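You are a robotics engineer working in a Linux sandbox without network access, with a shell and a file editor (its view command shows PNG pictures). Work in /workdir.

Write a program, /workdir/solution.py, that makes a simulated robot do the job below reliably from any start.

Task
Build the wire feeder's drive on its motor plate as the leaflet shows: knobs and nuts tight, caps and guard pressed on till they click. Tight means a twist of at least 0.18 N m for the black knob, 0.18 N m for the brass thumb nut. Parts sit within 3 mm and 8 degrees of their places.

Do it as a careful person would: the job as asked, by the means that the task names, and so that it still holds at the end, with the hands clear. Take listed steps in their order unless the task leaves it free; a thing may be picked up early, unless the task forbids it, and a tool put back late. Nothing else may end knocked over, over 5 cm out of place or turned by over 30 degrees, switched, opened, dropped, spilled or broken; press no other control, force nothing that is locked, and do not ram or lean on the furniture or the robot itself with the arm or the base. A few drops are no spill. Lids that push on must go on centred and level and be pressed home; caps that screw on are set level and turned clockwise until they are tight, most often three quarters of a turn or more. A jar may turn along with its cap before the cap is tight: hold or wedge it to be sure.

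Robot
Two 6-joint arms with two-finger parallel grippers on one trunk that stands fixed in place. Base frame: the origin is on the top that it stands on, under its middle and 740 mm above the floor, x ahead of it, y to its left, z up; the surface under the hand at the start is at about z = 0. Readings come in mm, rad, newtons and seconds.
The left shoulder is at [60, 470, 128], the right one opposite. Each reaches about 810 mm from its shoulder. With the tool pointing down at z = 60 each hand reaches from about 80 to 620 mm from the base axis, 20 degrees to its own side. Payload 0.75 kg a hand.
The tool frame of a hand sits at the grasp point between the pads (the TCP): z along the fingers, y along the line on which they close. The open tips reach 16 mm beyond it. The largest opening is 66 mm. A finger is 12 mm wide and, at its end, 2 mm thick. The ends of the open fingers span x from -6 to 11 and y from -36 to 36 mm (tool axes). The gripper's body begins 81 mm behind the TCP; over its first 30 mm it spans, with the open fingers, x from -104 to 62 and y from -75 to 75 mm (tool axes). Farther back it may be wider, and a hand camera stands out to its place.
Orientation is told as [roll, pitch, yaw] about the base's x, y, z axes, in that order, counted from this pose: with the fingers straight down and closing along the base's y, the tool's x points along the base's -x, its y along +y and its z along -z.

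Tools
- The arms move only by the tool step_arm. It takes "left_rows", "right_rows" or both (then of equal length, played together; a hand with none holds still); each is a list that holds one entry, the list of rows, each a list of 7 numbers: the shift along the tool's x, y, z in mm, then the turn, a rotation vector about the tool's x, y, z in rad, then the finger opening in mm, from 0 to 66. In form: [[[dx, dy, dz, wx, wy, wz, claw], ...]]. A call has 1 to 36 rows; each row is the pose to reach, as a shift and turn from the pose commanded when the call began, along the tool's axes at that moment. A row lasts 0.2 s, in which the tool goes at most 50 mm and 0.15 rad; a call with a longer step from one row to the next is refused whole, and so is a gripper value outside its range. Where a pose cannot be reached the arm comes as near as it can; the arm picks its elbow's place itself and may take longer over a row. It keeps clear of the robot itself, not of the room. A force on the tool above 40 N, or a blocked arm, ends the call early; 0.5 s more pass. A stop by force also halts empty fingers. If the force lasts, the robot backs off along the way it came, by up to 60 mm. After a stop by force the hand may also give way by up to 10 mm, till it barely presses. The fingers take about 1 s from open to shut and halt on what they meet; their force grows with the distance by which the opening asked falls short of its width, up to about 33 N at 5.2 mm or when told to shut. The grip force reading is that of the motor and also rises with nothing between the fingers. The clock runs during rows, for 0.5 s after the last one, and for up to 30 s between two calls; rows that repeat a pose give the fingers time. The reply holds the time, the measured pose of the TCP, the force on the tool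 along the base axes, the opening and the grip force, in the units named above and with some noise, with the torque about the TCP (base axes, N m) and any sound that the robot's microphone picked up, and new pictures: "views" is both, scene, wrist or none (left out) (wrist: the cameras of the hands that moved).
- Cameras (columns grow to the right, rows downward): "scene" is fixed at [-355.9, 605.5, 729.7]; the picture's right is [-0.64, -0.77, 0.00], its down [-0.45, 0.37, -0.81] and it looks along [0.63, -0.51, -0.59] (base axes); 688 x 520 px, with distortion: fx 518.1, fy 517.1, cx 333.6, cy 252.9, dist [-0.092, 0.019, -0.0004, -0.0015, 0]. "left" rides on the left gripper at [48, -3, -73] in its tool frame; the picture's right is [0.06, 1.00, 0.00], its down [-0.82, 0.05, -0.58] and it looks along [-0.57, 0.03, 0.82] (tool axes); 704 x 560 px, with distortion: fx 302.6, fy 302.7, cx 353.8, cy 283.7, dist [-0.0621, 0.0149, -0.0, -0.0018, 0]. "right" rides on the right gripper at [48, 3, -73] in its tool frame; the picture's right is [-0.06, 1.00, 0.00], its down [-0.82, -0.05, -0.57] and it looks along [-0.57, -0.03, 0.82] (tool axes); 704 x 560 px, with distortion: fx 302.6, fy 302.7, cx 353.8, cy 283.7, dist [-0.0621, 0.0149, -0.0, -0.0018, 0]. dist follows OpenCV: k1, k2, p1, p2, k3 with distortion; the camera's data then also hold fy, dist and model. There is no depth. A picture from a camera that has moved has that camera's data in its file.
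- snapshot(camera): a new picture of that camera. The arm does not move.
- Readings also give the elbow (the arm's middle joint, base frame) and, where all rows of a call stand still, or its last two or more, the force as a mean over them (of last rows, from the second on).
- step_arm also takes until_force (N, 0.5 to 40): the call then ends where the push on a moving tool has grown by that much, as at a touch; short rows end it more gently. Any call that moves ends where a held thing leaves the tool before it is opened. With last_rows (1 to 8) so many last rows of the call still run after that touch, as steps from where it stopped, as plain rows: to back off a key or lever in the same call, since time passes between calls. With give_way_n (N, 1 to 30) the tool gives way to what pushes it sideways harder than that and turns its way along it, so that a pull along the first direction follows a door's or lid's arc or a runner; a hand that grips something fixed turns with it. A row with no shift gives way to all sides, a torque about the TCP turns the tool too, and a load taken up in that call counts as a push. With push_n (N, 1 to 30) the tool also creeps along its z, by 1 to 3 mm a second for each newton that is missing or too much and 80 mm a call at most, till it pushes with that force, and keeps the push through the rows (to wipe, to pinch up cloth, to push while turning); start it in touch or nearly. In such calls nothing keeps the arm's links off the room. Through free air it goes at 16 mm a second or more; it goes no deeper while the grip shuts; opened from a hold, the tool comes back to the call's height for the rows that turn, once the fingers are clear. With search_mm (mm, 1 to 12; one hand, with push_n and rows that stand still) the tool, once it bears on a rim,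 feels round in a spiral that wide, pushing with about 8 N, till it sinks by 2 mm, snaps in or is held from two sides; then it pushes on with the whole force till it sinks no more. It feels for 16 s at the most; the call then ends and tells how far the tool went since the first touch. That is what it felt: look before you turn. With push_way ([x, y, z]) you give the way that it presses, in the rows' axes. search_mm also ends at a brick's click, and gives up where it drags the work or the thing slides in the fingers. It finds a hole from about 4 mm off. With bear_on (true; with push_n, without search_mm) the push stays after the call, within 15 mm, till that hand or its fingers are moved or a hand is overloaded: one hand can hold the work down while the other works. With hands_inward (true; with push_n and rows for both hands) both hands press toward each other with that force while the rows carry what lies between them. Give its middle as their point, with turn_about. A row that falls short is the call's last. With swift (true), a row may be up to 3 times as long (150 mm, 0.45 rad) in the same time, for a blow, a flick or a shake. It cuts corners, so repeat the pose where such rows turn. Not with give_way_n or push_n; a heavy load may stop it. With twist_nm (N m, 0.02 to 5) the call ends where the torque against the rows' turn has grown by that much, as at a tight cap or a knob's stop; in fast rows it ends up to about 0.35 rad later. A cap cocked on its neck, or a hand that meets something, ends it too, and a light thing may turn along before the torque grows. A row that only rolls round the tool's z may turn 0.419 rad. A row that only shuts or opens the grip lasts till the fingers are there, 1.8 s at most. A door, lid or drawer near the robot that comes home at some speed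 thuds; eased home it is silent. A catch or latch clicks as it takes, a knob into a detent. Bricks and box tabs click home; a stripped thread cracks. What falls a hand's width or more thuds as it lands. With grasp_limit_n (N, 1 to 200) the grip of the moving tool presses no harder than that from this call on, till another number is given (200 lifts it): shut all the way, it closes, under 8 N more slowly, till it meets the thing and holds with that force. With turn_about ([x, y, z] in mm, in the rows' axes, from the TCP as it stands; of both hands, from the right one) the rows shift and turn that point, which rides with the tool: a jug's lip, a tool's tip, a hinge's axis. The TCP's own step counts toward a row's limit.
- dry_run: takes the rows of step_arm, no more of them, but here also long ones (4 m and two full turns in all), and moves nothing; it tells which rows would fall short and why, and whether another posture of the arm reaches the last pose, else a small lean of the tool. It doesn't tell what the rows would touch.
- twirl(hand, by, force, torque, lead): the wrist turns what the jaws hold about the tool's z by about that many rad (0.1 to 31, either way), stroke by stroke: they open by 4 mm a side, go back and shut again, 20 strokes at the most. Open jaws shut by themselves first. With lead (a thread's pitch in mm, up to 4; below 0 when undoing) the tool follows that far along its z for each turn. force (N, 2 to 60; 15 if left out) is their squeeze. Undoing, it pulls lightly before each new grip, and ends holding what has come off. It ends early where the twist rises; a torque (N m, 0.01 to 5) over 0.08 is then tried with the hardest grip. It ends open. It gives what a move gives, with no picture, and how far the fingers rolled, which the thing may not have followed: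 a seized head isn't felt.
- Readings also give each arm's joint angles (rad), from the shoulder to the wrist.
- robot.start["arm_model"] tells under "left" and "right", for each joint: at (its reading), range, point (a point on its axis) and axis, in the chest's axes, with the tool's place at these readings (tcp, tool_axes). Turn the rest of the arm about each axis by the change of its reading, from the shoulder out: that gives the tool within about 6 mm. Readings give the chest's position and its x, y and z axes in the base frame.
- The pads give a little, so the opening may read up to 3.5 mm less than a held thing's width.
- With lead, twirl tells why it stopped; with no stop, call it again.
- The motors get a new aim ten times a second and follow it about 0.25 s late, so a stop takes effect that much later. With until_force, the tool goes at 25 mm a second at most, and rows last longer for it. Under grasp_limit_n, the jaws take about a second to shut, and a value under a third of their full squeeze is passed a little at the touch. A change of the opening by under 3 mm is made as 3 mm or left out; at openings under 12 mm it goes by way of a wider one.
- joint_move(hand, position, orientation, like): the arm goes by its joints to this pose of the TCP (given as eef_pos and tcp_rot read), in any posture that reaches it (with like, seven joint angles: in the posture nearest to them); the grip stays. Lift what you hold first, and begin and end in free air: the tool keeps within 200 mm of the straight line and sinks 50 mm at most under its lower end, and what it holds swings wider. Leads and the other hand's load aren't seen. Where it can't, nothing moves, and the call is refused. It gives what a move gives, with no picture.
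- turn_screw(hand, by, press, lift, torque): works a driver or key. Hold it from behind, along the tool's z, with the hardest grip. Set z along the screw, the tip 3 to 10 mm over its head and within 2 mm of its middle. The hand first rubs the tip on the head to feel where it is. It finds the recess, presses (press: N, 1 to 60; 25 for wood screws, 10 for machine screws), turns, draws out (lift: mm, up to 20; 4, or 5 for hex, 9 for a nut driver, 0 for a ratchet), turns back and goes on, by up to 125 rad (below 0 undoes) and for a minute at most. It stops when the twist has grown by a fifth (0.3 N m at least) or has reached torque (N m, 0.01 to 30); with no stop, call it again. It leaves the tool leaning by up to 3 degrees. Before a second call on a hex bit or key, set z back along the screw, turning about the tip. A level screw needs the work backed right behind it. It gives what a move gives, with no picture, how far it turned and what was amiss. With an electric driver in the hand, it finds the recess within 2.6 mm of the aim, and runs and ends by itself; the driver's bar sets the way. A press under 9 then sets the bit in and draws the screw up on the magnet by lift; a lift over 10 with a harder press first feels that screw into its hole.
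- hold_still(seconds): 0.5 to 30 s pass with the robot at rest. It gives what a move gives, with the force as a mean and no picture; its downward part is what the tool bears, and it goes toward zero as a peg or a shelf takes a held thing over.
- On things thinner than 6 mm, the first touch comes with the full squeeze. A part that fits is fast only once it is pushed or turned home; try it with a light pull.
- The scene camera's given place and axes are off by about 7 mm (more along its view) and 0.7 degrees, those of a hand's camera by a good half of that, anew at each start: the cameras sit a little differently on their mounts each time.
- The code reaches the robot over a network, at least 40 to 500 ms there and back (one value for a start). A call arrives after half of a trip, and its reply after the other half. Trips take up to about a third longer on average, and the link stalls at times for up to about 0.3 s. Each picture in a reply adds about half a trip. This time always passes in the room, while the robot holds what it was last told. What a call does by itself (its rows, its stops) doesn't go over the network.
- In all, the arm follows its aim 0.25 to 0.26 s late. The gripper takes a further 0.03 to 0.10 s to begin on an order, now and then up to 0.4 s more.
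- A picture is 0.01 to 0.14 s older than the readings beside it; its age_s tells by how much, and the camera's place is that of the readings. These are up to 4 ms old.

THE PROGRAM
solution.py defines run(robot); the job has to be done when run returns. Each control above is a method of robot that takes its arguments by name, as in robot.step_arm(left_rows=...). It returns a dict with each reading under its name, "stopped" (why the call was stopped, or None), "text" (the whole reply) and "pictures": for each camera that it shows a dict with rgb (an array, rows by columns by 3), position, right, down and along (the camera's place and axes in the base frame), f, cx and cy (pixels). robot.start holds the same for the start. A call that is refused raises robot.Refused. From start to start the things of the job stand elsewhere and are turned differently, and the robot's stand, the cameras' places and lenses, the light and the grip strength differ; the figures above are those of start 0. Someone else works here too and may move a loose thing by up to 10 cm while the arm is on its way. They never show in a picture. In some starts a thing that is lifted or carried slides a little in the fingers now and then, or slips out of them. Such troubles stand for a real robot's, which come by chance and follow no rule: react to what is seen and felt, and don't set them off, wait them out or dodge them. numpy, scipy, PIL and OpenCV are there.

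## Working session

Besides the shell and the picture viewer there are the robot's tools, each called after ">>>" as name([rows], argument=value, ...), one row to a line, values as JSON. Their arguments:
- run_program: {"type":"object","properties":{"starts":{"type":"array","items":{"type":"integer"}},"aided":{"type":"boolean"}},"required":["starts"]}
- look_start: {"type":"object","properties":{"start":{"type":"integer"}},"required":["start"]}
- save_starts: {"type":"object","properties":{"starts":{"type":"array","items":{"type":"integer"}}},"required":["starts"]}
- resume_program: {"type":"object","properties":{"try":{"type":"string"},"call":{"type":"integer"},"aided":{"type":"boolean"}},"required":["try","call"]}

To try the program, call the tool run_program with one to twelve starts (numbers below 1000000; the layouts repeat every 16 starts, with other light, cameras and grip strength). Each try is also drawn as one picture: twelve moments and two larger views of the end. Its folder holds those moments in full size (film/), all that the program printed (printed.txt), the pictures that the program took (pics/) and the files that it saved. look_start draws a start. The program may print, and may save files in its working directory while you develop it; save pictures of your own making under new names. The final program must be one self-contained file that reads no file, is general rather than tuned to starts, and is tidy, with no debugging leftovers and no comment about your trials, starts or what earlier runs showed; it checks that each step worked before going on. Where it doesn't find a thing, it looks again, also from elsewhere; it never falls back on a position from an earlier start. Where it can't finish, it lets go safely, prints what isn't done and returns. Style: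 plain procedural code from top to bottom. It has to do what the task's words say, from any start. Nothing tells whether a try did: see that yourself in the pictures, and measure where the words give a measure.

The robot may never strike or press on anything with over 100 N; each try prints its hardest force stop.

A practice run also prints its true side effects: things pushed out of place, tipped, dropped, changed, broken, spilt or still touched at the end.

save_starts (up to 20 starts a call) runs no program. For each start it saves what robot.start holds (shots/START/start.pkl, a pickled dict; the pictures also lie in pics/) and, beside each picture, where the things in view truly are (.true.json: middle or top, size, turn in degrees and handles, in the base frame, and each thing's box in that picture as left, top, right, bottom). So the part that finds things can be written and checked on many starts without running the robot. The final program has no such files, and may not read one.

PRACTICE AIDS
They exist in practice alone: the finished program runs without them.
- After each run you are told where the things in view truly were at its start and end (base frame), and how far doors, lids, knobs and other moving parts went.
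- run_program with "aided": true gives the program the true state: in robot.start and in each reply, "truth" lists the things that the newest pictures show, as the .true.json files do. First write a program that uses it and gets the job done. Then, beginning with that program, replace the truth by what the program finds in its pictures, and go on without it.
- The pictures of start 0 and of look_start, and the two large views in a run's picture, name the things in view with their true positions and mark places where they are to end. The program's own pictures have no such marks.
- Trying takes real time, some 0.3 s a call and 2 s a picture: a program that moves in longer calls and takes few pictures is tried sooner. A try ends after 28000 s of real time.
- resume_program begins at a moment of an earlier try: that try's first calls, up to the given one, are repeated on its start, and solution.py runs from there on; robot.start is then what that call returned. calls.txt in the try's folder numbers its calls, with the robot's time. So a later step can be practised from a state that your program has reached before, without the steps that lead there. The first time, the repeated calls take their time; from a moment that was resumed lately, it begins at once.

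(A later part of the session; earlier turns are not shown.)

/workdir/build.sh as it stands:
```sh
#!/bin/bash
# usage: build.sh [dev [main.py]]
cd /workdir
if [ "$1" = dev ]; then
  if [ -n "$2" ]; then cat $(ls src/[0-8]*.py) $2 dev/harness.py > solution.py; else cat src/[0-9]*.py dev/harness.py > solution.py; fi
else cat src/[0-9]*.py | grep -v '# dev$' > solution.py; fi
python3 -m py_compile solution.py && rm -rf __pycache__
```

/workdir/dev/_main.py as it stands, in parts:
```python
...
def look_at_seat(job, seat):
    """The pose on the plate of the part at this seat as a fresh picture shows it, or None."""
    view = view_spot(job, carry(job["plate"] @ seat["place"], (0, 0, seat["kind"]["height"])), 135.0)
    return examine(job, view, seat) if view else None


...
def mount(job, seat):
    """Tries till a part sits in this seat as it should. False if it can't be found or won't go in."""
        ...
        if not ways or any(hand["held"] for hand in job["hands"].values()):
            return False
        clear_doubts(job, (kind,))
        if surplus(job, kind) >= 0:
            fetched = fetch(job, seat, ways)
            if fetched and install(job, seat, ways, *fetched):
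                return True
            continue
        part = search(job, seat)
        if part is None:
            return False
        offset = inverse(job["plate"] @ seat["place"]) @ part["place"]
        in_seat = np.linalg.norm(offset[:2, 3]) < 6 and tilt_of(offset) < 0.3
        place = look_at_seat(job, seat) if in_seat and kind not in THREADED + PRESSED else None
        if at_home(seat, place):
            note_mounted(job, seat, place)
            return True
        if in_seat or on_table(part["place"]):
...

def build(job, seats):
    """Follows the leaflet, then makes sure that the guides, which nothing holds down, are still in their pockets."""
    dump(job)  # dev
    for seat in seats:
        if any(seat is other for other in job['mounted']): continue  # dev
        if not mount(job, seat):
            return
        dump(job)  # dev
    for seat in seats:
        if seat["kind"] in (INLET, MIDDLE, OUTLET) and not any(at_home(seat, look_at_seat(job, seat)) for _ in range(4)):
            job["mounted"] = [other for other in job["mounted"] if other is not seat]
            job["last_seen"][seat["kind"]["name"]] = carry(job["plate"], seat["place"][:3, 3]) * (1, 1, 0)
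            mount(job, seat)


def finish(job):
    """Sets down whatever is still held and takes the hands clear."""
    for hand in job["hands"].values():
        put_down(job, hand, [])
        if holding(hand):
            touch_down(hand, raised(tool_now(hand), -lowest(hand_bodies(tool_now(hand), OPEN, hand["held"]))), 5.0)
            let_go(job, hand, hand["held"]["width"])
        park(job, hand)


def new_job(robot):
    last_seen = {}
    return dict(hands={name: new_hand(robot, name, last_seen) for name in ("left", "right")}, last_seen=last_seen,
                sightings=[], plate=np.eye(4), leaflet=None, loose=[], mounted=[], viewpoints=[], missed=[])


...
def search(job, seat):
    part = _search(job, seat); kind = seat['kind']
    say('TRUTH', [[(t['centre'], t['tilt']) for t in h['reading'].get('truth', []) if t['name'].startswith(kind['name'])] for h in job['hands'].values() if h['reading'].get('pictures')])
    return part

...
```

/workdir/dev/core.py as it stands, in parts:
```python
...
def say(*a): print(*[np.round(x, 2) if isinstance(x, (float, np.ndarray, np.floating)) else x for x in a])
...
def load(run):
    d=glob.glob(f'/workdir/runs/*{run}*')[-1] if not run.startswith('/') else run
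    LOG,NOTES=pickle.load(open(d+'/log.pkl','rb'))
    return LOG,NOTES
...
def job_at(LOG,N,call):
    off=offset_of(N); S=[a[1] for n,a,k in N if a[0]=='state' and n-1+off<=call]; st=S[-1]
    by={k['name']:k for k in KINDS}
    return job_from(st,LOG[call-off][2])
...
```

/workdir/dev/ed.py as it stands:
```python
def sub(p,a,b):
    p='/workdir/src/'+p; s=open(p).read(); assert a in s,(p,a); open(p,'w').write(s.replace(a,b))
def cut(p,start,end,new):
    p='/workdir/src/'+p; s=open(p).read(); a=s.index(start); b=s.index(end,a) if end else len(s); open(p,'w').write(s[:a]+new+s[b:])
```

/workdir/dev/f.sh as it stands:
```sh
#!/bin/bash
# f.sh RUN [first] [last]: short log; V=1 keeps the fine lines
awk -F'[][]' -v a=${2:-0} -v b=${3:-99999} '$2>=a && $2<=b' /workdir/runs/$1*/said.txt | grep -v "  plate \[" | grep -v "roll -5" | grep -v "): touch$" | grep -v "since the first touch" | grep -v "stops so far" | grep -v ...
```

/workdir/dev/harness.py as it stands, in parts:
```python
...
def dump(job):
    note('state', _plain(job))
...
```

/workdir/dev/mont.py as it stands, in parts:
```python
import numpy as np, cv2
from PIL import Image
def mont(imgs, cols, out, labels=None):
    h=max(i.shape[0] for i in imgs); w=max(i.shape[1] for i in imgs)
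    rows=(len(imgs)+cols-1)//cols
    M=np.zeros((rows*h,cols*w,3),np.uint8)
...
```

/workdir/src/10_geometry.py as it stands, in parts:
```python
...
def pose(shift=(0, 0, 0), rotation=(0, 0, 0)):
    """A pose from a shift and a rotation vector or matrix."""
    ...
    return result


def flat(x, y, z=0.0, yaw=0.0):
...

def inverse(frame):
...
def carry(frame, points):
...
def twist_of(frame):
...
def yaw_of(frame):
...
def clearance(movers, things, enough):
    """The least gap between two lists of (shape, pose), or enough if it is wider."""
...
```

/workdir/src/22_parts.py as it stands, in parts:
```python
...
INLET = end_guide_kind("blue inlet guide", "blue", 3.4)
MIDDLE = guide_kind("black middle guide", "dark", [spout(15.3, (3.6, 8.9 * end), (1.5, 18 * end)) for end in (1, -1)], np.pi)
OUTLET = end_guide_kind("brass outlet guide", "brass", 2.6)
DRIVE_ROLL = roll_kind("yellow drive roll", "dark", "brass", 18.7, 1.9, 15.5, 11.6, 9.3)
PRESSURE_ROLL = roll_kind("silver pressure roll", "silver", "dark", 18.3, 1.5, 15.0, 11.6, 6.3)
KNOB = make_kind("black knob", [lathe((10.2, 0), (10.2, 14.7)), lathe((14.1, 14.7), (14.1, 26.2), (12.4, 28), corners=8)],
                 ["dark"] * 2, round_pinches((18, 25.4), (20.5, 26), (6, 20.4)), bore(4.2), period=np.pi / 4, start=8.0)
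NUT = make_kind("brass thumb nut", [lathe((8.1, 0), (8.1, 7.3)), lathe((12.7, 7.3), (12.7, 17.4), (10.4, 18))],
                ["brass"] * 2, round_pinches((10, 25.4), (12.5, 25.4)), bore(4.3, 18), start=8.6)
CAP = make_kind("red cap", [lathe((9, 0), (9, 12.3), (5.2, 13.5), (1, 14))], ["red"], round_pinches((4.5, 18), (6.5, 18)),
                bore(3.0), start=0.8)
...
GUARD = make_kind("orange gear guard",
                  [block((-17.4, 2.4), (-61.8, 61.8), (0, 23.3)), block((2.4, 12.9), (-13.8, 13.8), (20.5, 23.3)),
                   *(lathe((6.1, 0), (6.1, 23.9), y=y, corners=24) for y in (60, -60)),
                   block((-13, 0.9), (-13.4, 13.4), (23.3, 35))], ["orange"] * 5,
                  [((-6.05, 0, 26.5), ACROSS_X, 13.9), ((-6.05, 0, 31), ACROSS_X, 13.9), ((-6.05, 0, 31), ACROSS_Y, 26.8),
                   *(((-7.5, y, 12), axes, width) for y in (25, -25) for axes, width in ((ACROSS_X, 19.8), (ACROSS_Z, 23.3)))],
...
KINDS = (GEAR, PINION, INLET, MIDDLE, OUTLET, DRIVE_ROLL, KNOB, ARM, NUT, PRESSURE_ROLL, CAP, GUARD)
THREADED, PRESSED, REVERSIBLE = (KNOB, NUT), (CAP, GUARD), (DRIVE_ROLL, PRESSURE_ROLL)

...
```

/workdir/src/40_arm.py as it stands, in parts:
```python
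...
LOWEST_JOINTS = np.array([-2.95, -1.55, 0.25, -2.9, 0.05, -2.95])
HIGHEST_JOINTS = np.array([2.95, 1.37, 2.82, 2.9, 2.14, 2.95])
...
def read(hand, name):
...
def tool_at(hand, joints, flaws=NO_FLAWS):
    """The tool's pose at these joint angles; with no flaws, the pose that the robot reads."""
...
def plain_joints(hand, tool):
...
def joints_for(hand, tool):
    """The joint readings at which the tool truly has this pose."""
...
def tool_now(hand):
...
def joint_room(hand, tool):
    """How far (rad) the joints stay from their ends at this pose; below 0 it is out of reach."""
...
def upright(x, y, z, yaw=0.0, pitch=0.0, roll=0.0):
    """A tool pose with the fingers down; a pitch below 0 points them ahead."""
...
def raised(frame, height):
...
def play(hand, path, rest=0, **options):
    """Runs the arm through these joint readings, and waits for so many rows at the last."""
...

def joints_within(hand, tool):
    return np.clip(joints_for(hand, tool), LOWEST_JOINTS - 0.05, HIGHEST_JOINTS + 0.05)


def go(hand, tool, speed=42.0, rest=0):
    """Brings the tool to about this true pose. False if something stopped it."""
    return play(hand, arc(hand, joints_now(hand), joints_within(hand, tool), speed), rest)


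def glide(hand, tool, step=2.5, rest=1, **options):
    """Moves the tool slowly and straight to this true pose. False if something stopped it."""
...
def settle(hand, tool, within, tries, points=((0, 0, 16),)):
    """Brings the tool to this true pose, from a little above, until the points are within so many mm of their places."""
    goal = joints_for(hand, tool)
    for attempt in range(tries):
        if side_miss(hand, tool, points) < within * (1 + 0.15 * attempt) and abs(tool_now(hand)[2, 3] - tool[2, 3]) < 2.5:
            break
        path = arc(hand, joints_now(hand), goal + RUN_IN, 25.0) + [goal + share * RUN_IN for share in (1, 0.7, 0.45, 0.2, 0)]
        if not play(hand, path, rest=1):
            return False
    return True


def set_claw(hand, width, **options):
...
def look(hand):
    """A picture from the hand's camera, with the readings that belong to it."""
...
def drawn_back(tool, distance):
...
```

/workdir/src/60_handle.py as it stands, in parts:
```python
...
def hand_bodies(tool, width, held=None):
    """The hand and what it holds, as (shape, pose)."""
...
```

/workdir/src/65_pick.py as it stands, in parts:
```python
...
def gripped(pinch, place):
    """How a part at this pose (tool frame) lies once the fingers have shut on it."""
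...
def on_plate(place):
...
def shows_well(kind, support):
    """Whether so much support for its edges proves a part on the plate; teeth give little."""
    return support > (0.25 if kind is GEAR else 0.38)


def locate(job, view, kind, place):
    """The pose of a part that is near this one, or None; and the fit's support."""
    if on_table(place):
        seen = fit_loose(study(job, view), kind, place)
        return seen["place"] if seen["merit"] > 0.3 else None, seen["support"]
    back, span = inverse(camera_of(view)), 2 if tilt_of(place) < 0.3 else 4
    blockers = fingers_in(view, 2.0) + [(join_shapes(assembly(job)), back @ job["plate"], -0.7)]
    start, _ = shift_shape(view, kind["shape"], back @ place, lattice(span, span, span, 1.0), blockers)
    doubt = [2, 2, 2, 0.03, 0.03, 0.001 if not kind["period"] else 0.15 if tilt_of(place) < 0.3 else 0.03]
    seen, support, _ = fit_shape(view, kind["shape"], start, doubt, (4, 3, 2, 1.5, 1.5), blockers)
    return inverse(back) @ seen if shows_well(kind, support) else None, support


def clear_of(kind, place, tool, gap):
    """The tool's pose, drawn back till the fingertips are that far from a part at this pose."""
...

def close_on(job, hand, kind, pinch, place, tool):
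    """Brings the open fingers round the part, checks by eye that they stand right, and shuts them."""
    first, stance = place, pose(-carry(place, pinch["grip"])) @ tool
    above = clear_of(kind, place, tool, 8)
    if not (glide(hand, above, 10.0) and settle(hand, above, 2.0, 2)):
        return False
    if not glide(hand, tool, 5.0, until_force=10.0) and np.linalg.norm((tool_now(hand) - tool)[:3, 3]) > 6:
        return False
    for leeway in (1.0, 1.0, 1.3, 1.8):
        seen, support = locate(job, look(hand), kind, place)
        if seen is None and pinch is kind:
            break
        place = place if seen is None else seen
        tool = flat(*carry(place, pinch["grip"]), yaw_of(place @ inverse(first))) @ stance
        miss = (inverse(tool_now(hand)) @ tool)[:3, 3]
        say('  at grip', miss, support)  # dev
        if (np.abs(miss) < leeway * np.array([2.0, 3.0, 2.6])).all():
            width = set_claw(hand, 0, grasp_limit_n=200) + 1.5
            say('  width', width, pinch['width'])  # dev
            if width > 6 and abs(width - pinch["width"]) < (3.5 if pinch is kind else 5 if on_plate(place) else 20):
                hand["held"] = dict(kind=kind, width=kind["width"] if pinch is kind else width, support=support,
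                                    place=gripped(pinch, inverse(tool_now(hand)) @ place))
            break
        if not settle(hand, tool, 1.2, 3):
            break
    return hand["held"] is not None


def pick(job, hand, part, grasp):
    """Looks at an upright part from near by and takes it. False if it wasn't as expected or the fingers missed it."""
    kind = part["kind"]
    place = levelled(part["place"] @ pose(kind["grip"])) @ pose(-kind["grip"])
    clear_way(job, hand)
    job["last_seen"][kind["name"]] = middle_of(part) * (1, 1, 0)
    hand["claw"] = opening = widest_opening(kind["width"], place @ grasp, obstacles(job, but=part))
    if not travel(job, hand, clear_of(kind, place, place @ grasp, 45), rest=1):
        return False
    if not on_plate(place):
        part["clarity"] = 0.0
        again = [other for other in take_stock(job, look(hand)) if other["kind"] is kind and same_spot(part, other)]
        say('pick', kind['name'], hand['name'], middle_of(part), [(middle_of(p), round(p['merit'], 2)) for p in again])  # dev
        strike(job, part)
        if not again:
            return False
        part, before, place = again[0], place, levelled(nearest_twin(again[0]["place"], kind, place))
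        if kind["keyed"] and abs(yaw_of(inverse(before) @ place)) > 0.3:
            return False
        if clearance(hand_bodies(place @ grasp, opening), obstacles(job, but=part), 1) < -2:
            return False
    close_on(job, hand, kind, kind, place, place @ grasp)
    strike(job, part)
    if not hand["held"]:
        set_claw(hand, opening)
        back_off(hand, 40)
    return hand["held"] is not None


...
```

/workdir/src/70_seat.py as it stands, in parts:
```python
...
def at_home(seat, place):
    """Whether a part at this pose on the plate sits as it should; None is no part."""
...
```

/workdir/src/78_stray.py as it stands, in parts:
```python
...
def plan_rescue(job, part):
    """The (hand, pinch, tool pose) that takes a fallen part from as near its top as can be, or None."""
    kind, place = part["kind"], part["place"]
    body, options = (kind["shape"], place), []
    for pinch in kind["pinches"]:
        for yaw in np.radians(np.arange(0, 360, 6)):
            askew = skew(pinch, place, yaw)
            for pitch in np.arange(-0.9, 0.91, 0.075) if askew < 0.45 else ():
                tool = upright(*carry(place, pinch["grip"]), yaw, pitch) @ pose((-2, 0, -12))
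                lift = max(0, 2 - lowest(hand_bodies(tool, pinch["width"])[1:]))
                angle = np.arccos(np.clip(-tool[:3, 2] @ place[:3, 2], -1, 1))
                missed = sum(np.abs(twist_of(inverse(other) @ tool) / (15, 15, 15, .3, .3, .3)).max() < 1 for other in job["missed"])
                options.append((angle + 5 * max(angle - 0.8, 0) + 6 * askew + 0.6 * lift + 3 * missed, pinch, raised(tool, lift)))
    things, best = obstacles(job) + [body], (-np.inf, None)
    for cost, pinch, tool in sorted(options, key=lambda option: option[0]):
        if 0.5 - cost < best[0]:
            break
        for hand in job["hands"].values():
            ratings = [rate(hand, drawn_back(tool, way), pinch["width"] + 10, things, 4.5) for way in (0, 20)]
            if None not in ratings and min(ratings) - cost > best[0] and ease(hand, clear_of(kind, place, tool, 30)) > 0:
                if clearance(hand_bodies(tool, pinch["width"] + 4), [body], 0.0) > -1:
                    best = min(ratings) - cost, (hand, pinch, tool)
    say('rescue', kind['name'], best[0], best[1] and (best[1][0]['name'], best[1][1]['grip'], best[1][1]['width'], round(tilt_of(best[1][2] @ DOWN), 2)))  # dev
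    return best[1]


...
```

View /workdir/pics/t.png

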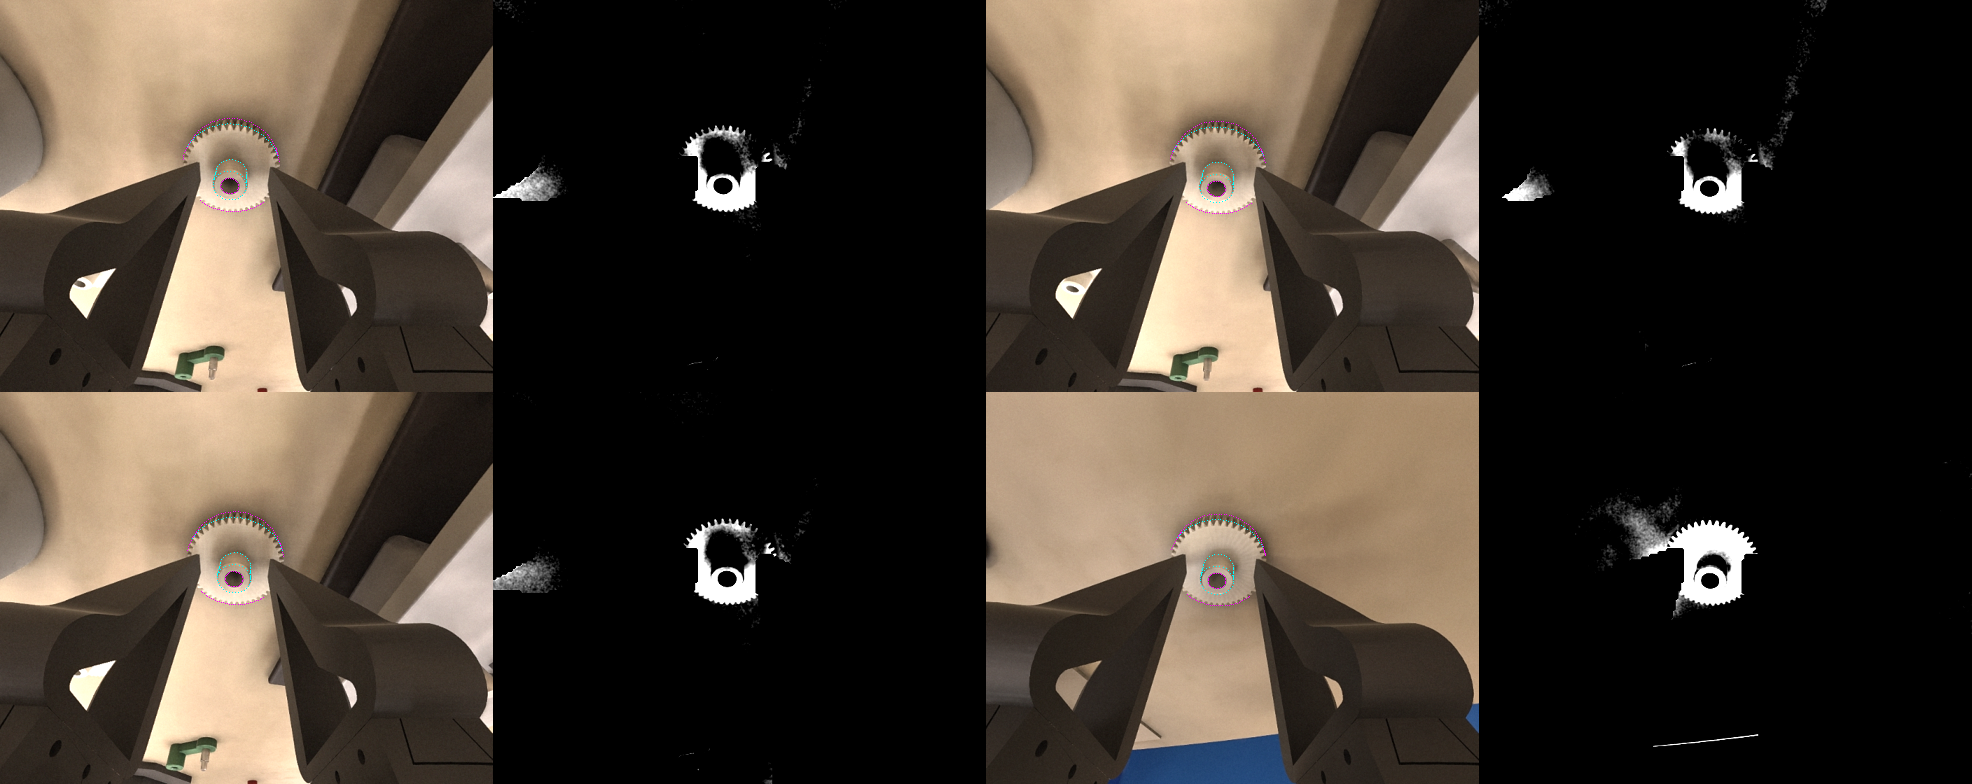

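```bash
cd /workdir/dev; cat ed.py; cat > e1.py <<'EOF'
from ed import *
sub('40_arm','''def joints_within(hand, tool):
    return np.clip(joints_for(hand, tool), LOWEST_JOINTS - 0.05, HIGHEST_JOINTS + 0.05)
''','''def joints_within(hand, tool):
    """The joint readings that come nearest to this true pose."""
    def miss(joints):
        return twist_of(inverse(tool) @ tool_at(hand, joints, hand["flaws"])) * (1, 1, 1, 150, 150, 150)

    joints, ends = joints_for(hand, tool), (LOWEST_JOINTS - 0.05, HIGHEST_JOINTS + 0.05)
    if (joints == np.clip(joints, *ends)).all() and np.linalg.norm(miss(joints)) < 2:
        return joints
    return least_squares(miss, np.clip(plain_joints(hand, tool), LOWEST_JOINTS, HIGHEST_JOINTS), bounds=ends, max_nfev=15).x
''')
sub('40_arm','''    goal = joints_for(hand, tool)
    for attempt in range(tries):
''','''    goal, strain = joints_within(hand, tool), np.linalg.norm(read(hand, "contact_force"))
    for attempt in range(tries):
''')
sub('40_arm','''        if not play(hand, path, rest=1):
            return False
''','''        if not play(hand, path, rest=1) or np.linalg.norm(read(hand, "contact_force")) > strain + 11:
            return False
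''')
sub('65_pick','''        return seen["place"] if seen["merit"] > 0.3 else None, seen["support"]''',
'''        return seen["place"] if seen["merit"] > 0.3 or shows_well(kind, seen["support"]) else None, seen["support"]''')
sub('65_pick','''    """Whether so much support for its edges proves a part on the plate; teeth give little."""''','''    """Whether so much support for its edges proves a part; teeth give little."""''')
cut('65_pick','def close_on','def pick(','''def close_on(job, hand, kind, pinch, place, tool):
    """Brings the open fingers round the part, checks by eye that they stand right, and shuts them."""
    first, stance = place, pose(-carry(place, pinch["grip"])) @ tool

    def aim(place):
        return flat(*carry(place, pinch["grip"]), yaw_of(place @ inverse(first))) @ stance

    above = clear_of(kind, place, tool, 8)
    if not (glide(hand, above, 10.0) and settle(hand, above, 2.0, 2)):
        return False
    if pinch is not kind or on_plate(place):
        seen, _ = locate(job, look(hand), kind, place)
        place = place if seen is None else seen
        say('  above', (inverse(first) @ place)[:3, 3], seen is not None)  # dev
        if not settle(hand, clear_of(kind, place, aim(place), 5), 1.0, 4):
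            return False
    if not glide(hand, aim(place), 5.0, until_force=10.0) and np.linalg.norm((tool_now(hand) - aim(place))[:3, 3]) > 6:
        return False
    for leeway in (1.0, 1.0, 1.3, 1.8):
        seen, support = locate(job, look(hand), kind, place)
        if seen is None and pinch is kind:
            break
        place = place if seen is None else seen
        miss = (inverse(tool_now(hand)) @ aim(place))[:3, 3]
        say('  at grip', miss, support)  # dev
        if (np.abs(miss) < leeway * np.array([2.0, 3.0, 2.6])).all():
            width = set_claw(hand, 0, grasp_limit_n=200) + 1.5
            say('  width', width, pinch['width'])  # dev
            if width > 6 and abs(width - pinch["width"]) < (3.5 if pinch is kind else 5 if on_plate(place) else 20):
                hand["held"] = dict(kind=kind, width=kind["width"] if pinch is kind else width, support=support,
                                    place=gripped(pinch, inverse(tool_now(hand)) @ place))
            break
        if not settle(hand, aim(place), 1.2, 3):
            break
    return hand["held"] is not None


''')
sub('78_stray','''    """The (hand, pinch, tool pose) that takes a fallen part from as near its top as can be, or None."""''',
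'''    """The (hand, pinch, tool pose) that takes a fallen part, or None.

    On the table it is taken from as near its top as can be; among the things on the plate, from above.
    """''')
sub('78_stray','''                missed = sum(np.abs(twist_of(inverse(other) @ tool) / (15, 15, 15, .3, .3, .3)).max() < 1 for other in job["missed"])
                options.append((angle + 5 * max(angle - 0.8, 0) + 6 * askew + 0.6 * lift + 3 * missed, pinch, raised(tool, lift)))''',
'''                slant = 0.5 * angle + 5 * abs(pitch) if on_plate(place) else angle + 5 * max(angle - 0.8, 0)
                missed = sum(np.abs(twist_of(inverse(other) @ tool) / (4, 15, 6, .4, .4, .4)).max() < 1 for other in job["missed"])
                options.append((slant + 6 * askew + 0.6 * lift + 3 * missed, pinch, raised(tool, lift)))''')
sub('78_stray','''                if clearance(hand_bodies(tool, pinch["width"] + 4), [body], 0.0) > -1:''',
'''                if clearance(hand_bodies(tool, pinch["width"] + 4), things, 0.0) > -1:''')
cut('90_main','def build(','def finish(','''def check_guides(job):
    """Makes sure that the guides, which nothing holds down, are still in their pockets, and puts them back if not."""
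    for seat in [seat for seat in job["mounted"] if seat["kind"] in GUIDES]:
        if not any(at_home(seat, look_at_seat(job, seat)) for _ in range(4)):
            job["mounted"] = [other for other in job["mounted"] if other is not seat]
            job["last_seen"][seat["kind"]["name"]] = carry(job["plate"], seat["place"][:3, 3]) * (1, 1, 0)
            mount(job, seat)


def build(job, seats):
    """Follows the leaflet as far as that works."""
    dump(job)  # dev
    for seat in seats:
        if any(seat is other for other in job['mounted']): continue  # dev
        job["mishap"] = False
        if not mount(job, seat):
            return
        if job["mishap"] or seat is seats[-1]:
            check_guides(job)
        dump(job)  # dev


''')
sub('90_main','''        part = search(job, seat)
''','''        part, job["mishap"] = search(job, seat), True
''')
sub('22_parts','''THREADED, PRESSED, REVERSIBLE = (KNOB, NUT), (CAP, GUARD), (DRIVE_ROLL, PRESSURE_ROLL)''','''GUIDES, THREADED, PRESSED, REVERSIBLE = (INLET, MIDDLE, OUTLET), (KNOB, NUT), (CAP, GUARD), (DRIVE_ROLL, PRESSURE_ROLL)''')
sub('90_main','''viewpoints=[], missed=[])''','''viewpoints=[], missed=[], mishap=False)''')
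EOF
python3 e1.py; cat > t2.py <<'EOF'
from core import *
LOG,N=load('027'); job=job_at(LOG,N,261); h=job['hands']['right']
t=drawn_back(tool_now(h),30); t0=time.time(); j=joints_within(h,t); print(time.time()-t0,j, twist_of(inverse(t)@tool_at(h,j,h['flaws'])))
rng=np.random.default_rng(0); n=0; T=0
for i in range(300):
    t=upright(rng.uniform(80,550),rng.uniform(-500,100),rng.uniform(30,200),rng.uniform(-1.5,1.5))
    if joint_room(h,t)>0.0:
        j=joints_for(h,t); m=np.linalg.norm(twist_of(inverse(t)@tool_at(h,j,h['flaws']))*(1,1,1,150,150,150)); T+=1
        if m>0.3: print(j,m,joint_room(h,t))
print(T)
EOF
python3 t2.py
```

```text
def sub(p,a,b):
    p='/workdir/src/'+p; s=open(p).read(); assert a in s,(p,a); open(p,'w').write(s.replace(a,b))
def cut(p,start,end,new):
    p='/workdir/src/'+p; s=open(p).read(); a=s.index(start); b=s.index(end,a) if end else len(s); open(p,'w').write(s[:a]+new+s[b:])
0.00030422210693359375 [ 1.21  1.42  0.2  -0.23  2.19 -0.48] [ 11.39  19.28 139.    -0.13   0.39  -0.09]
258Traceback (most recent call last):
  File "/workdir/dev/e1.py", line 2, in <module>
    sub('40_arm','''def joints_within(hand, tool):
    ~~~^^^^^^^^^^^^^^^^^^^^^^^^^^^^^^^^^^^^^^^^^^^
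        return np.clip(joints_for(hand, tool), LOWEST_JOINTS - 0.05, HIGHEST_JOINTS + 0.05)
        ^^^^^^^^^^^^^^^^^^^^^^^^^^^^^^^^^^^^^^^^^^^^^^^^^^^^^^^^^^^^^^^^^^^^^^^^^^^^^^^^^^^
    ...<8 lines>...
        return least_squares(miss, np.clip(plain_joints(hand, tool), LOWEST_JOINTS, HIGHEST_JOINTS), bounds=ends, max_nfev=15).x
        ^^^^^^^^^^^^^^^^^^^^^^^^^^^^^^^^^^^^^^^^^^^^^^^^^^^^^^^^^^^^^^^^^^^^^^^^^^^^^^^^^^^^^^^^^^^^^^^^^^^^^^^^^^^^^^^^^^^^^^^^
    ''')
    ^^^^
  File "/workdir/dev/ed.py", line 2, in sub
    p='/workdir/src/'+p; s=open(p).read(); assert a in s,(p,a); open(p,'w').write(s.replace(a,b))
                           ~~~~^^^
FileNotFoundError: [Errno 2] No such file or directory: '/workdir/src/40_arm'
```

```bash
cd /workdir/dev; cat > ed.py <<'EOF'
import glob
def path(p): return glob.glob('/workdir/src/'+p+'*')[0]
def sub(p,a,b):
    p=path(p); s=open(p).read(); assert a in s,(p,a); open(p,'w').write(s.replace(a,b))
def cut(p,start,end,new):
    p=path(p); s=open(p).read(); a=s.index(start); b=s.index(end,a) if end else len(s); open(p,'w').write(s[:a]+new+s[b:])
EOF
python3 e1.py; python3 t2.py
```

```text
0.01910090446472168 [ 1.21  1.13  0.2  -0.19  2.01 -0.41] [ 5.37  2.58  4.22  0.02 -0.05  0.  ]
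258
```

```bash
cd /workdir; ./build.sh dev; grep -c STATE solution.py
```

```text
2
```

>>> run_program(starts=[18,21,24])

```text
start 18: the program ran to its end; ended at 1883 s after 666 calls; force stops 0; side effects: none; picture: runs/028_start18/film.png
truly, at the start (base frame, mm): brass pinion middle [99.0, 285.0, 10.0], turned -57.0 degrees; blue inlet guide middle [360.0, 262.0, 14.0], turned 98.0 degrees; black middle guide middle [433.0, -440.0, 14.0], turned -135.0 degrees; brass outlet guide middle [403.0, -167.0, 14.0], turned -155.0 degrees; white gear middle [251.0, 71.0, 11.0], turned 134.0 degrees; yellow drive roll middle [260.0, 141.0, 6.0], turned -82.0 degrees; green pressure arm middle [466.0, -92.0, 16.0], turned 38.0 degrees; silver pressure roll middle [406.0, 130.0, 6.0], turned 93.0 degrees; white gear middle [221.0, -490.0, 11.0], turned 77.0 degrees; yellow drive roll middle [130.0, -78.0, 6.0], turned -129.0 degrees; green pressure arm middle [163.0, -329.0, 16.0], turned -133.0 degrees; silver pressure roll middle [401.0, -294.0, 6.0], turned -105.0 degrees; black knob middle [500.0, 150.0, 14.0], turned 179.0 degrees; red cap middle [353.0, 35.0, 7.0], turned 71.0 degrees; brass thumb nut middle [253.0, 206.0, 9.0], turned 161.0 degrees; black knob middle [151.0, -188.0, 14.0], turned -62.0 degrees
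truly, at the end (base frame, mm): brass pinion middle [238.0, -100.0, 60.0], turned -36.0 degrees; blue inlet guide middle [275.0, -29.0, 64.0], turned -90.0 degrees; black middle guide middle [275.0, -100.0, 64.0], turned -90.0 degrees; brass outlet guide middle [275.0, -171.0, 64.0], turned 90.0 degrees; white gear middle [256.0, -68.0, 61.0], turned 124.0 degrees; yellow drive roll middle [257.0, -131.0, 66.0], turned -102.0 degrees; green pressure arm middle [301.0, -47.0, 66.0], turned -110.0 degrees; silver pressure roll middle [295.0, -132.0, 66.0], turned 114.0 degrees; white gear middle [257.0, -132.0, 61.0], turned 146.0 degrees; yellow drive roll middle [257.0, -67.0, 66.0], turned -120.0 degrees; silver pressure roll middle [293.0, -68.0, 66.0], turned 65.0 degrees; black knob middle [256.0, -132.0, 86.0], turned 140.0 degrees; red cap middle [294.0, -68.0, 80.0], turned 13.0 degrees; brass thumb nut middle [309.0, -26.0, 83.0], turned 136.0 degrees; black knob middle [256.0, -68.0, 86.0], turned -74.0 degrees; red cap middle [294.0, -132.0, 80.0], turned 73.0 degrees
The drive is built.
cpu 167 | [126]   slid? [-5.8, -0.6, 5.1, -0.1, -16.0, -0.0] 0.6 SLID; [126] not inserted; [132] search brass pinion [ 260.26 -260.65   10.  ]; [385]   slid? [-1.0, -0.3, 0.6, -1.4, 3.3, -3.0] 0.69 SLID; [479] search brass thumb nut [  71.61 -315.77   10.  ]

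start 21: the program ran to its end; ended at 1571 s after 614 calls; force stops 0; side effects: none; picture: runs/028_start21/film.png
truly, at the start (base frame, mm): brass pinion middle [297.0, 55.0, 10.0], turned 81.0 degrees; blue inlet guide middle [367.0, 325.0, 14.0], turned 133.0 degrees; brass outlet guide middle [121.0, -22.0, 14.0], turned -98.0 degrees; white gear middle [326.0, 226.0, 11.0], turned 178.0 degrees; yellow drive roll middle [230.0, 236.0, 6.0], turned -54.0 degrees; green pressure arm middle [51.0, 161.0, 16.0], turned -85.0 degrees; silver pressure roll middle [365.0, 159.0, 6.0], turned 142.0 degrees; white gear middle [480.0, -192.0, 11.0], turned 153.0 degrees; yellow drive roll middle [353.0, -487.0, 6.0], turned 107.0 degrees; green pressure arm middle [255.0, -552.0, 16.0], turned -114.0 degrees; silver pressure roll middle [142.0, -253.0, 6.0], turned -83.0 degrees; black knob middle [477.0, 48.0, 14.0], turned 17.0 degrees; red cap middle [357.0, 87.0, 7.0], turned -61.0 degrees; brass thumb nut middle [588.0, 190.0, 9.0], turned 127.0 degrees; black knob middle [386.0, -37.0, 14.0], turned -13.0 degrees; red cap middle [458.0, 2.0, 7.0], turned 84.0 degrees
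truly, at the end (base frame, mm): brass pinion middle [238.0, -100.0, 60.0], turned 110.0 degrees; blue inlet guide middle [275.0, -29.0, 64.0], turned -90.0 degrees; black middle guide middle [275.0, -100.0, 64.0], turned -90.0 degrees; brass outlet guide middle [275.0, -171.0, 64.0], turned 90.0 degrees; yellow drive roll middle [257.0, -132.0, 66.0], turned -75.0 degrees; green pressure arm middle [302.0, -48.0, 66.0], turned -110.0 degrees; silver pressure roll middle [295.0, -132.0, 66.0], turned -168.0 degrees; white gear middle [257.0, -68.0, 61.0], turned -178.0 degrees; yellow drive roll middle [257.0, -68.0, 66.0], turned -164.0 degrees; green pressure arm middle [302.0, -152.0, 66.0], turned 109.0 degrees; silver pressure roll middle [295.0, -69.0, 66.0], turned 47.0 degrees; black knob middle [256.0, -132.0, 86.0], turned -24.0 degrees; red cap middle [294.0, -68.0, 80.0], turned -139.0 degrees; brass thumb nut middle [309.0, -174.0, 83.0], turned -29.0 degrees; black knob middle [256.0, -68.0, 86.0], turned -1.0 degrees; red cap middle [294.0, -132.0, 80.0], turned 68.0 degrees
The drive is built.
cpu 151 |

start 24: the program ran to its end; ended at 1715 s after 643 calls; force stops 0; side effects: none; picture: runs/028_start24/film.png
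truly, at the start (base frame, mm): brass pinion middle [415.0, 358.0, 10.0], turned 76.0 degrees; blue inlet guide middle [492.0, 313.0, 14.0], turned -129.0 degrees; black middle guide middle [458.0, -39.0, 14.0], turned 46.0 degrees; brass outlet guide middle [574.0, -186.0, 14.0], turned 161.0 degrees; white gear middle [397.0, 250.0, 11.0], turned 123.0 degrees; yellow drive roll middle [250.0, 252.0, 6.0], turned 74.0 degrees; green pressure arm middle [348.0, 334.0, 16.0], turned -33.0 degrees; silver pressure roll middle [99.0, 352.0, 6.0], turned -27.0 degrees; white gear middle [131.0, -301.0, 11.0], turned 75.0 degrees; yellow drive roll middle [147.0, 3.0, 6.0], turned -31.0 degrees; green pressure arm middle [296.0, -128.0, 16.0], turned -93.0 degrees; silver pressure roll middle [368.0, 13.0, 6.0], turned 46.0 degrees; black knob middle [272.0, 375.0, 14.0], turned -172.0 degrees; red cap middle [441.0, 177.0, 7.0], turned 48.0 degrees; brass thumb nut middle [326.0, 224.0, 9.0], turned 125.0 degrees; black knob middle [218.0, -209.0, 14.0], turned -179.0 degrees
truly, at the end (base frame, mm): brass pinion middle [237.0, 100.0, 60.0], turned -4.0 degrees; blue inlet guide middle [275.0, 171.0, 64.0], turned -90.0 degrees; black middle guide middle [275.0, 100.0, 64.0], turned 91.0 degrees; brass outlet guide middle [275.0, 29.0, 64.0], turned 89.0 degrees; white gear middle [257.0, 132.0, 61.0], turned 93.0 degrees; yellow drive roll middle [257.0, 132.0, 66.0], turned 44.0 degrees; green pressure arm middle [302.0, 152.0, 66.0], turned -109.0 degrees; silver pressure roll middle [294.0, 68.0, 66.0], turned -177.0 degrees; white gear middle [257.0, 68.0, 61.0], turned 125.0 degrees; yellow drive roll middle [257.0, 67.0, 66.0], turned -42.0 degrees;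 green pressure arm middle [301.0, 48.0, 66.0], turned 110.0 degrees; silver pressure roll middle [295.0, 132.0, 66.0], turned 56.0 degrees; black knob middle [256.0, 132.0, 86.0], turned 134.0 degrees; red cap middle [295.0, 132.0, 80.0], turned 57.0 degrees; brass thumb nut middle [309.0, 174.0, 83.0], turned 155.0 degrees; black knob middle [256.0, 68.0, 86.0], turned -174.0 degrees
The drive is built.
cpu 167 | [478] not inserted; [485] search silver pressure roll [140.35 100.28  10.  ]
```

```bash
cd /workdir; dev/f.sh 028_start18 | grep -v "direct" | grep -v "True True" | grep -v "] pick" | head -60; echo; dev/f.sh 028_start21 | grep -v "direct" | grep -v "True True" | grep -v "] pick" | head -40; echo;  dev/f.sh 028_start24 | grep -v "direct" | grep -v "True True" | grep -v "] pick" | head -40
```

```text
[61] [263.9 -100.0 50. 0. 0. 0. ] [0, 0, 0, 1, 0, 0, 0, 0, 0, 0, 0, 0]
[63] look_at right [370.4 -78.7 13.7 ] []
[66] look_at left [353.8 263.8 13.5 ] ['blue inlet guide', [355.0, 263.0], 0.6]
[66] [0, 0, 0, 0, 0, 0, 0, 0, 0, 0, 0, 0]
[100] shift left
[109] put_down left [140. 0. 0. 0. 0. 0.] 0.0 0.0
[126] slid? [-5.8, -0.6, 5.1, -0.1, -16.0, -0.0] 0.6 SLID
[126] not inserted
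[128] put_down right [260. -260. 0. 0. 0. -0.5] 0.0 0.2
[132] search brass pinion [260.2 -260.6 10. ]
[139] stray brass pinion [258.3 -261.8 9.5] [0, 0.7, 0.6, 1.5, 4, 0.7, 0.6, 1.4, 29, 0.7, 0.4, 1.0]
[237] shift left
[246] put_down left [140. -20. 0. 0. 0. -0.5] 0.0 0.0
[305] STOP right hand: the torque grew by the amount asked
[314] shift left
[323] put_down left [140. 0. 0. 0. 0. 0.] 0.0 0.0
[360] STOP right hand: the torque grew by the amount asked
[384] felt [-1.1 -0.1 0.7] [2.6, -2.6, 1.1]
[385] slid? [-1.0, -0.3, 0.6, -1.4, 3.3, -3.0] 0.6 SLID
[449] STOP left hand: the torque grew by the amount asked
[461] TEXT ["right hand out of reach, approached as far as the arm can: row 1 row 1: the arm would meet the ro
[463] TEXT ["right hand out of reach, approached as far as the arm can: row 1 row 1: the arm would meet the ro
[464] TEXT ["right hand out of reach, approached as far as the arm can: row 1 row 1: the arm would meet the ro
[465] TEXT ["right hand out of reach, approached as far as the arm can: row 1 row 1: the arm would meet the ro
[467] TEXT ["right hand out of reach, approached as far as the arm can: row 5 row 5: the arm would meet the ro
[468] TEXT ["right hand out of reach, approached as far as the arm can: row 4 row 4: the arm would meet the ro
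[469] TEXT ["right hand out of reach, approached as far as the arm can: row 5 row 5: the arm would meet the ro
[471] TEXT ["right hand out of reach, approached as far as the arm can: row 4 row 4: the arm would meet the ro
[472] TEXT ["right hand out of reach, approached as far as the arm can: row 3 row 3: the arm would meet the ro
[473] TEXT ["right hand out of reach, approached as far as the arm can: row 6 row 6: the arm would meet the ro
[475] TEXT ["right hand out of reach, approached as far as the arm can: row 5 row 5: the arm would meet the ro
[476] TEXT ["right hand out of reach, approached as far as the arm can: row 4 row 4: the arm would meet the ro
[477] TEXT ["right hand out of reach, approached as far as the arm can: row 5 row 5: the arm would meet the ro
[479] search brass thumb nut [71.6 -315.7 10. ]
[486] stray brass thumb nut [71.2 -316.7 9.4] [1, 0.8, 0.7, 1.6, 3, 0.8, 0.7, 1.6, 1, 0.8, 0.7, 1.6]
[519] STOP right hand: the torque grew by the amount asked
[552] shift left
[562] put_down left [140. 0. 0. 0. 0. -1.0] 0.0 0.0
[598] TEXT ['heard: snap']
[598] press [292.0 -66.9 90.6] [-5.5, -8.0, 22.9] snap
[602] shift left
[613] put_down left [140. 0. 0. 0. 0. -0.5] 0.0 0.2
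[634] TEXT ['heard: snap']
[634] press [292.0 -131.6 87.7 ] [-6.5, -11.8, 26.6] snap
[653] TEXT ['heard: snap']
[653] press [223.0 -99.7 93.5] [-5.2, -9.8, 21.8] snap

[60] [267.2 -100.5 50. 0. 0. -0.0] [0, 0, 0, 1, 0, 0, 0, 0, 0, 0, 0, 0]
[62] look_at right [376.8 -81.7 13.7] ['black knob', [387.0, -38.0], 1.0]
[62] [0, 0, 0, 0, 0, 0, 0, 0, 0, 0, 0, 0]
[82] shift left
[91] put_down left [120. 60. 0. 0. 0. -0.5] 0.0 0.0
[181] felt [0.2 -0.7 -0.9] [-1.1, -1.2, 0.0]
[188] look_at left [491.4 22.9 5.3] ['red cap', [457.0, 1.0], 1.0, 'black knob', [476.0, 48.0], 0.9]
[203] shift left
[212] put_down left [140. 0. 0. 0. 0. -0.5] 0.0 0.0
[215] jumped [-1.1 2.5 0.1]
[220] look_at right [499.3 23.5 7.2] ['red cap', [458.0, 3.0], 1.1, 'black knob', [478.0, 49.0], 0.9]
[222] look_at right [398.0 -73.9 7.0] ['black knob', [386.0, -37.0], 1.0]
[271] STOP right hand: the torque grew by the amount asked
[280] shift left
[289] put_down left [140. 0. 0. 0. 0. -0.5] 0.0 0.1
[323] STOP right hand: the torque grew by the amount asked
[346] felt [-0.1 -0.3 1.2 ] [-0.4, -0.1, 5.2]
[399] STOP right hand: the torque grew by the amount asked
[408] shift left
[418] put_down left [120. -20. 0. 0. 0. -1.0] 0.0 0.2
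[421] jumped [-0.1 2.4 -0.3 ]
[457] STOP right hand: the torque grew by the amount asked
[468] look_at left [366.9 158.6 5.4] ['silver pressure roll', [364.0, 158.0], 0.6]
[484] felt [0.6 0.7 1.1] [-1.3, -2.5, 6.3]
[488] shift left
[499] put_down left [140. 0. 0. 0. 0. -0.5] 0.0 0.0
[518] felt [0.7 -0.1 0.1] [-2.8, -5.6, 11.4]
[520] jumped [-2.6 3.3 -3.8]
[523] shift left
[532] put_down left [140. 0. 0. 0. 0. -0.5] 0.0 0.0
[553] TEXT ['heard: snap']
[553] press [296.2 -68.1 88.5] [-5.0, -9.4, 22.0] snap
[555] jumped [-1.7 3.6 -0.0]
[558] shift right
[566] put_down right [140. -80. 0. 0. 0. 0.5] 0.0 0.2
[583] TEXT ['heard: snap']
[583] press [296.5 -131.4 88.9] [-5.0, -7.8, 21.9] snap
[585] jumped [-1.7 2.6 -0.7]
[603] TEXT ['heard: snap']
[603] press [226.2 -99.2 93.1] [-4.3, -10.4, 22.4] snap

[60] [268.4 101.2 50. 0. 0. -0. ] [0, 0, 0, 0, 0, 0, 0, 0, 0, 0, 0, 0]
[60] [0, 0, 0, 0, 0, 0, 0, 0, 0, 0, 0, 0]
[77] shift right
[86] put_down right [100. -60. 0. 0. 0. 0.5] 0.0 0.0
[129] look_at right [214.9 -205.4 13.4] ['black knob', [219.0, -207.0], 1.0]
[129] shift right
[137] put_down right [100. -60. 0. 0. 0. 1.5] 0.0 0.2
[176] shift right
[185] put_down right [100. -58.7 0. -0. -0. -1.5] 0.0 0.2
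[204] felt [-0.1 -0.5 -1.2] [-0.9, -0.6, 3.8]
[273] STOP left hand: the torque grew by the amount asked
[282] shift right
[291] put_down right [120. 20. 0. 0. 0. 0.5] 0.0 0.0
[294] jumped [-0.2 -2.6 0.1]
[331] STOP left hand: the torque grew by the amount asked
[401] STOP left hand: the torque grew by the amount asked
[408] TEXT ["left hand out of reach, approached as far as the arm can: row 1 row 1: the arm can't take that po
[410] shift left
[421] put_down left [140. 100. 0. 0. 0. -0.5] 0.0 0.2
[457] STOP left hand: the torque grew by the amount asked
[478] not inserted
[480] put_down left [140. 100. 0. 0. 0. 1.5] 0.0 0.0
[483] jumped [4.8 1.3 -0.1]
[485] search silver pressure roll [140.3 100.2 10. ]
[492] stray silver pressure roll [140.2 100.8 6.7] [0, 0.5, 0.7, 1.4, 19, 0.6, 0.5, 1.1, 23, 0.6, 0.5, 1.0]
[515] shift left
[524] put_down left [140. 180. 0. 0. 0. -0.5] 0.0 0.6
[560] TEXT ['heard: snap']
[560] press [297.7 132.4 88.4] [-6.1, 8.8, 22.5] snap
[564] shift right
[574] put_down right [120. 20. 0. 0. 0. 0.5] 0.0 0.0
[592] TEXT ['heard: snap']
[592] press [297.7 68.6 90.0] [-4.9, 9.7, 23.1] snap
[596] shift right
[605] put_down right [117.7 40. 0. 0. 0. 3.1] 0.0 0.0
[608] jumped [-0.2 -2.7 0.2]
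[629] felt [0.8 0.4 1.9] [-0.7, 2.1, 5.4]
[631] TEXT ['heard: snap']
[631] press [227.3 104.3 94.1] [-3.8, 9.7, 23.5] snap
```

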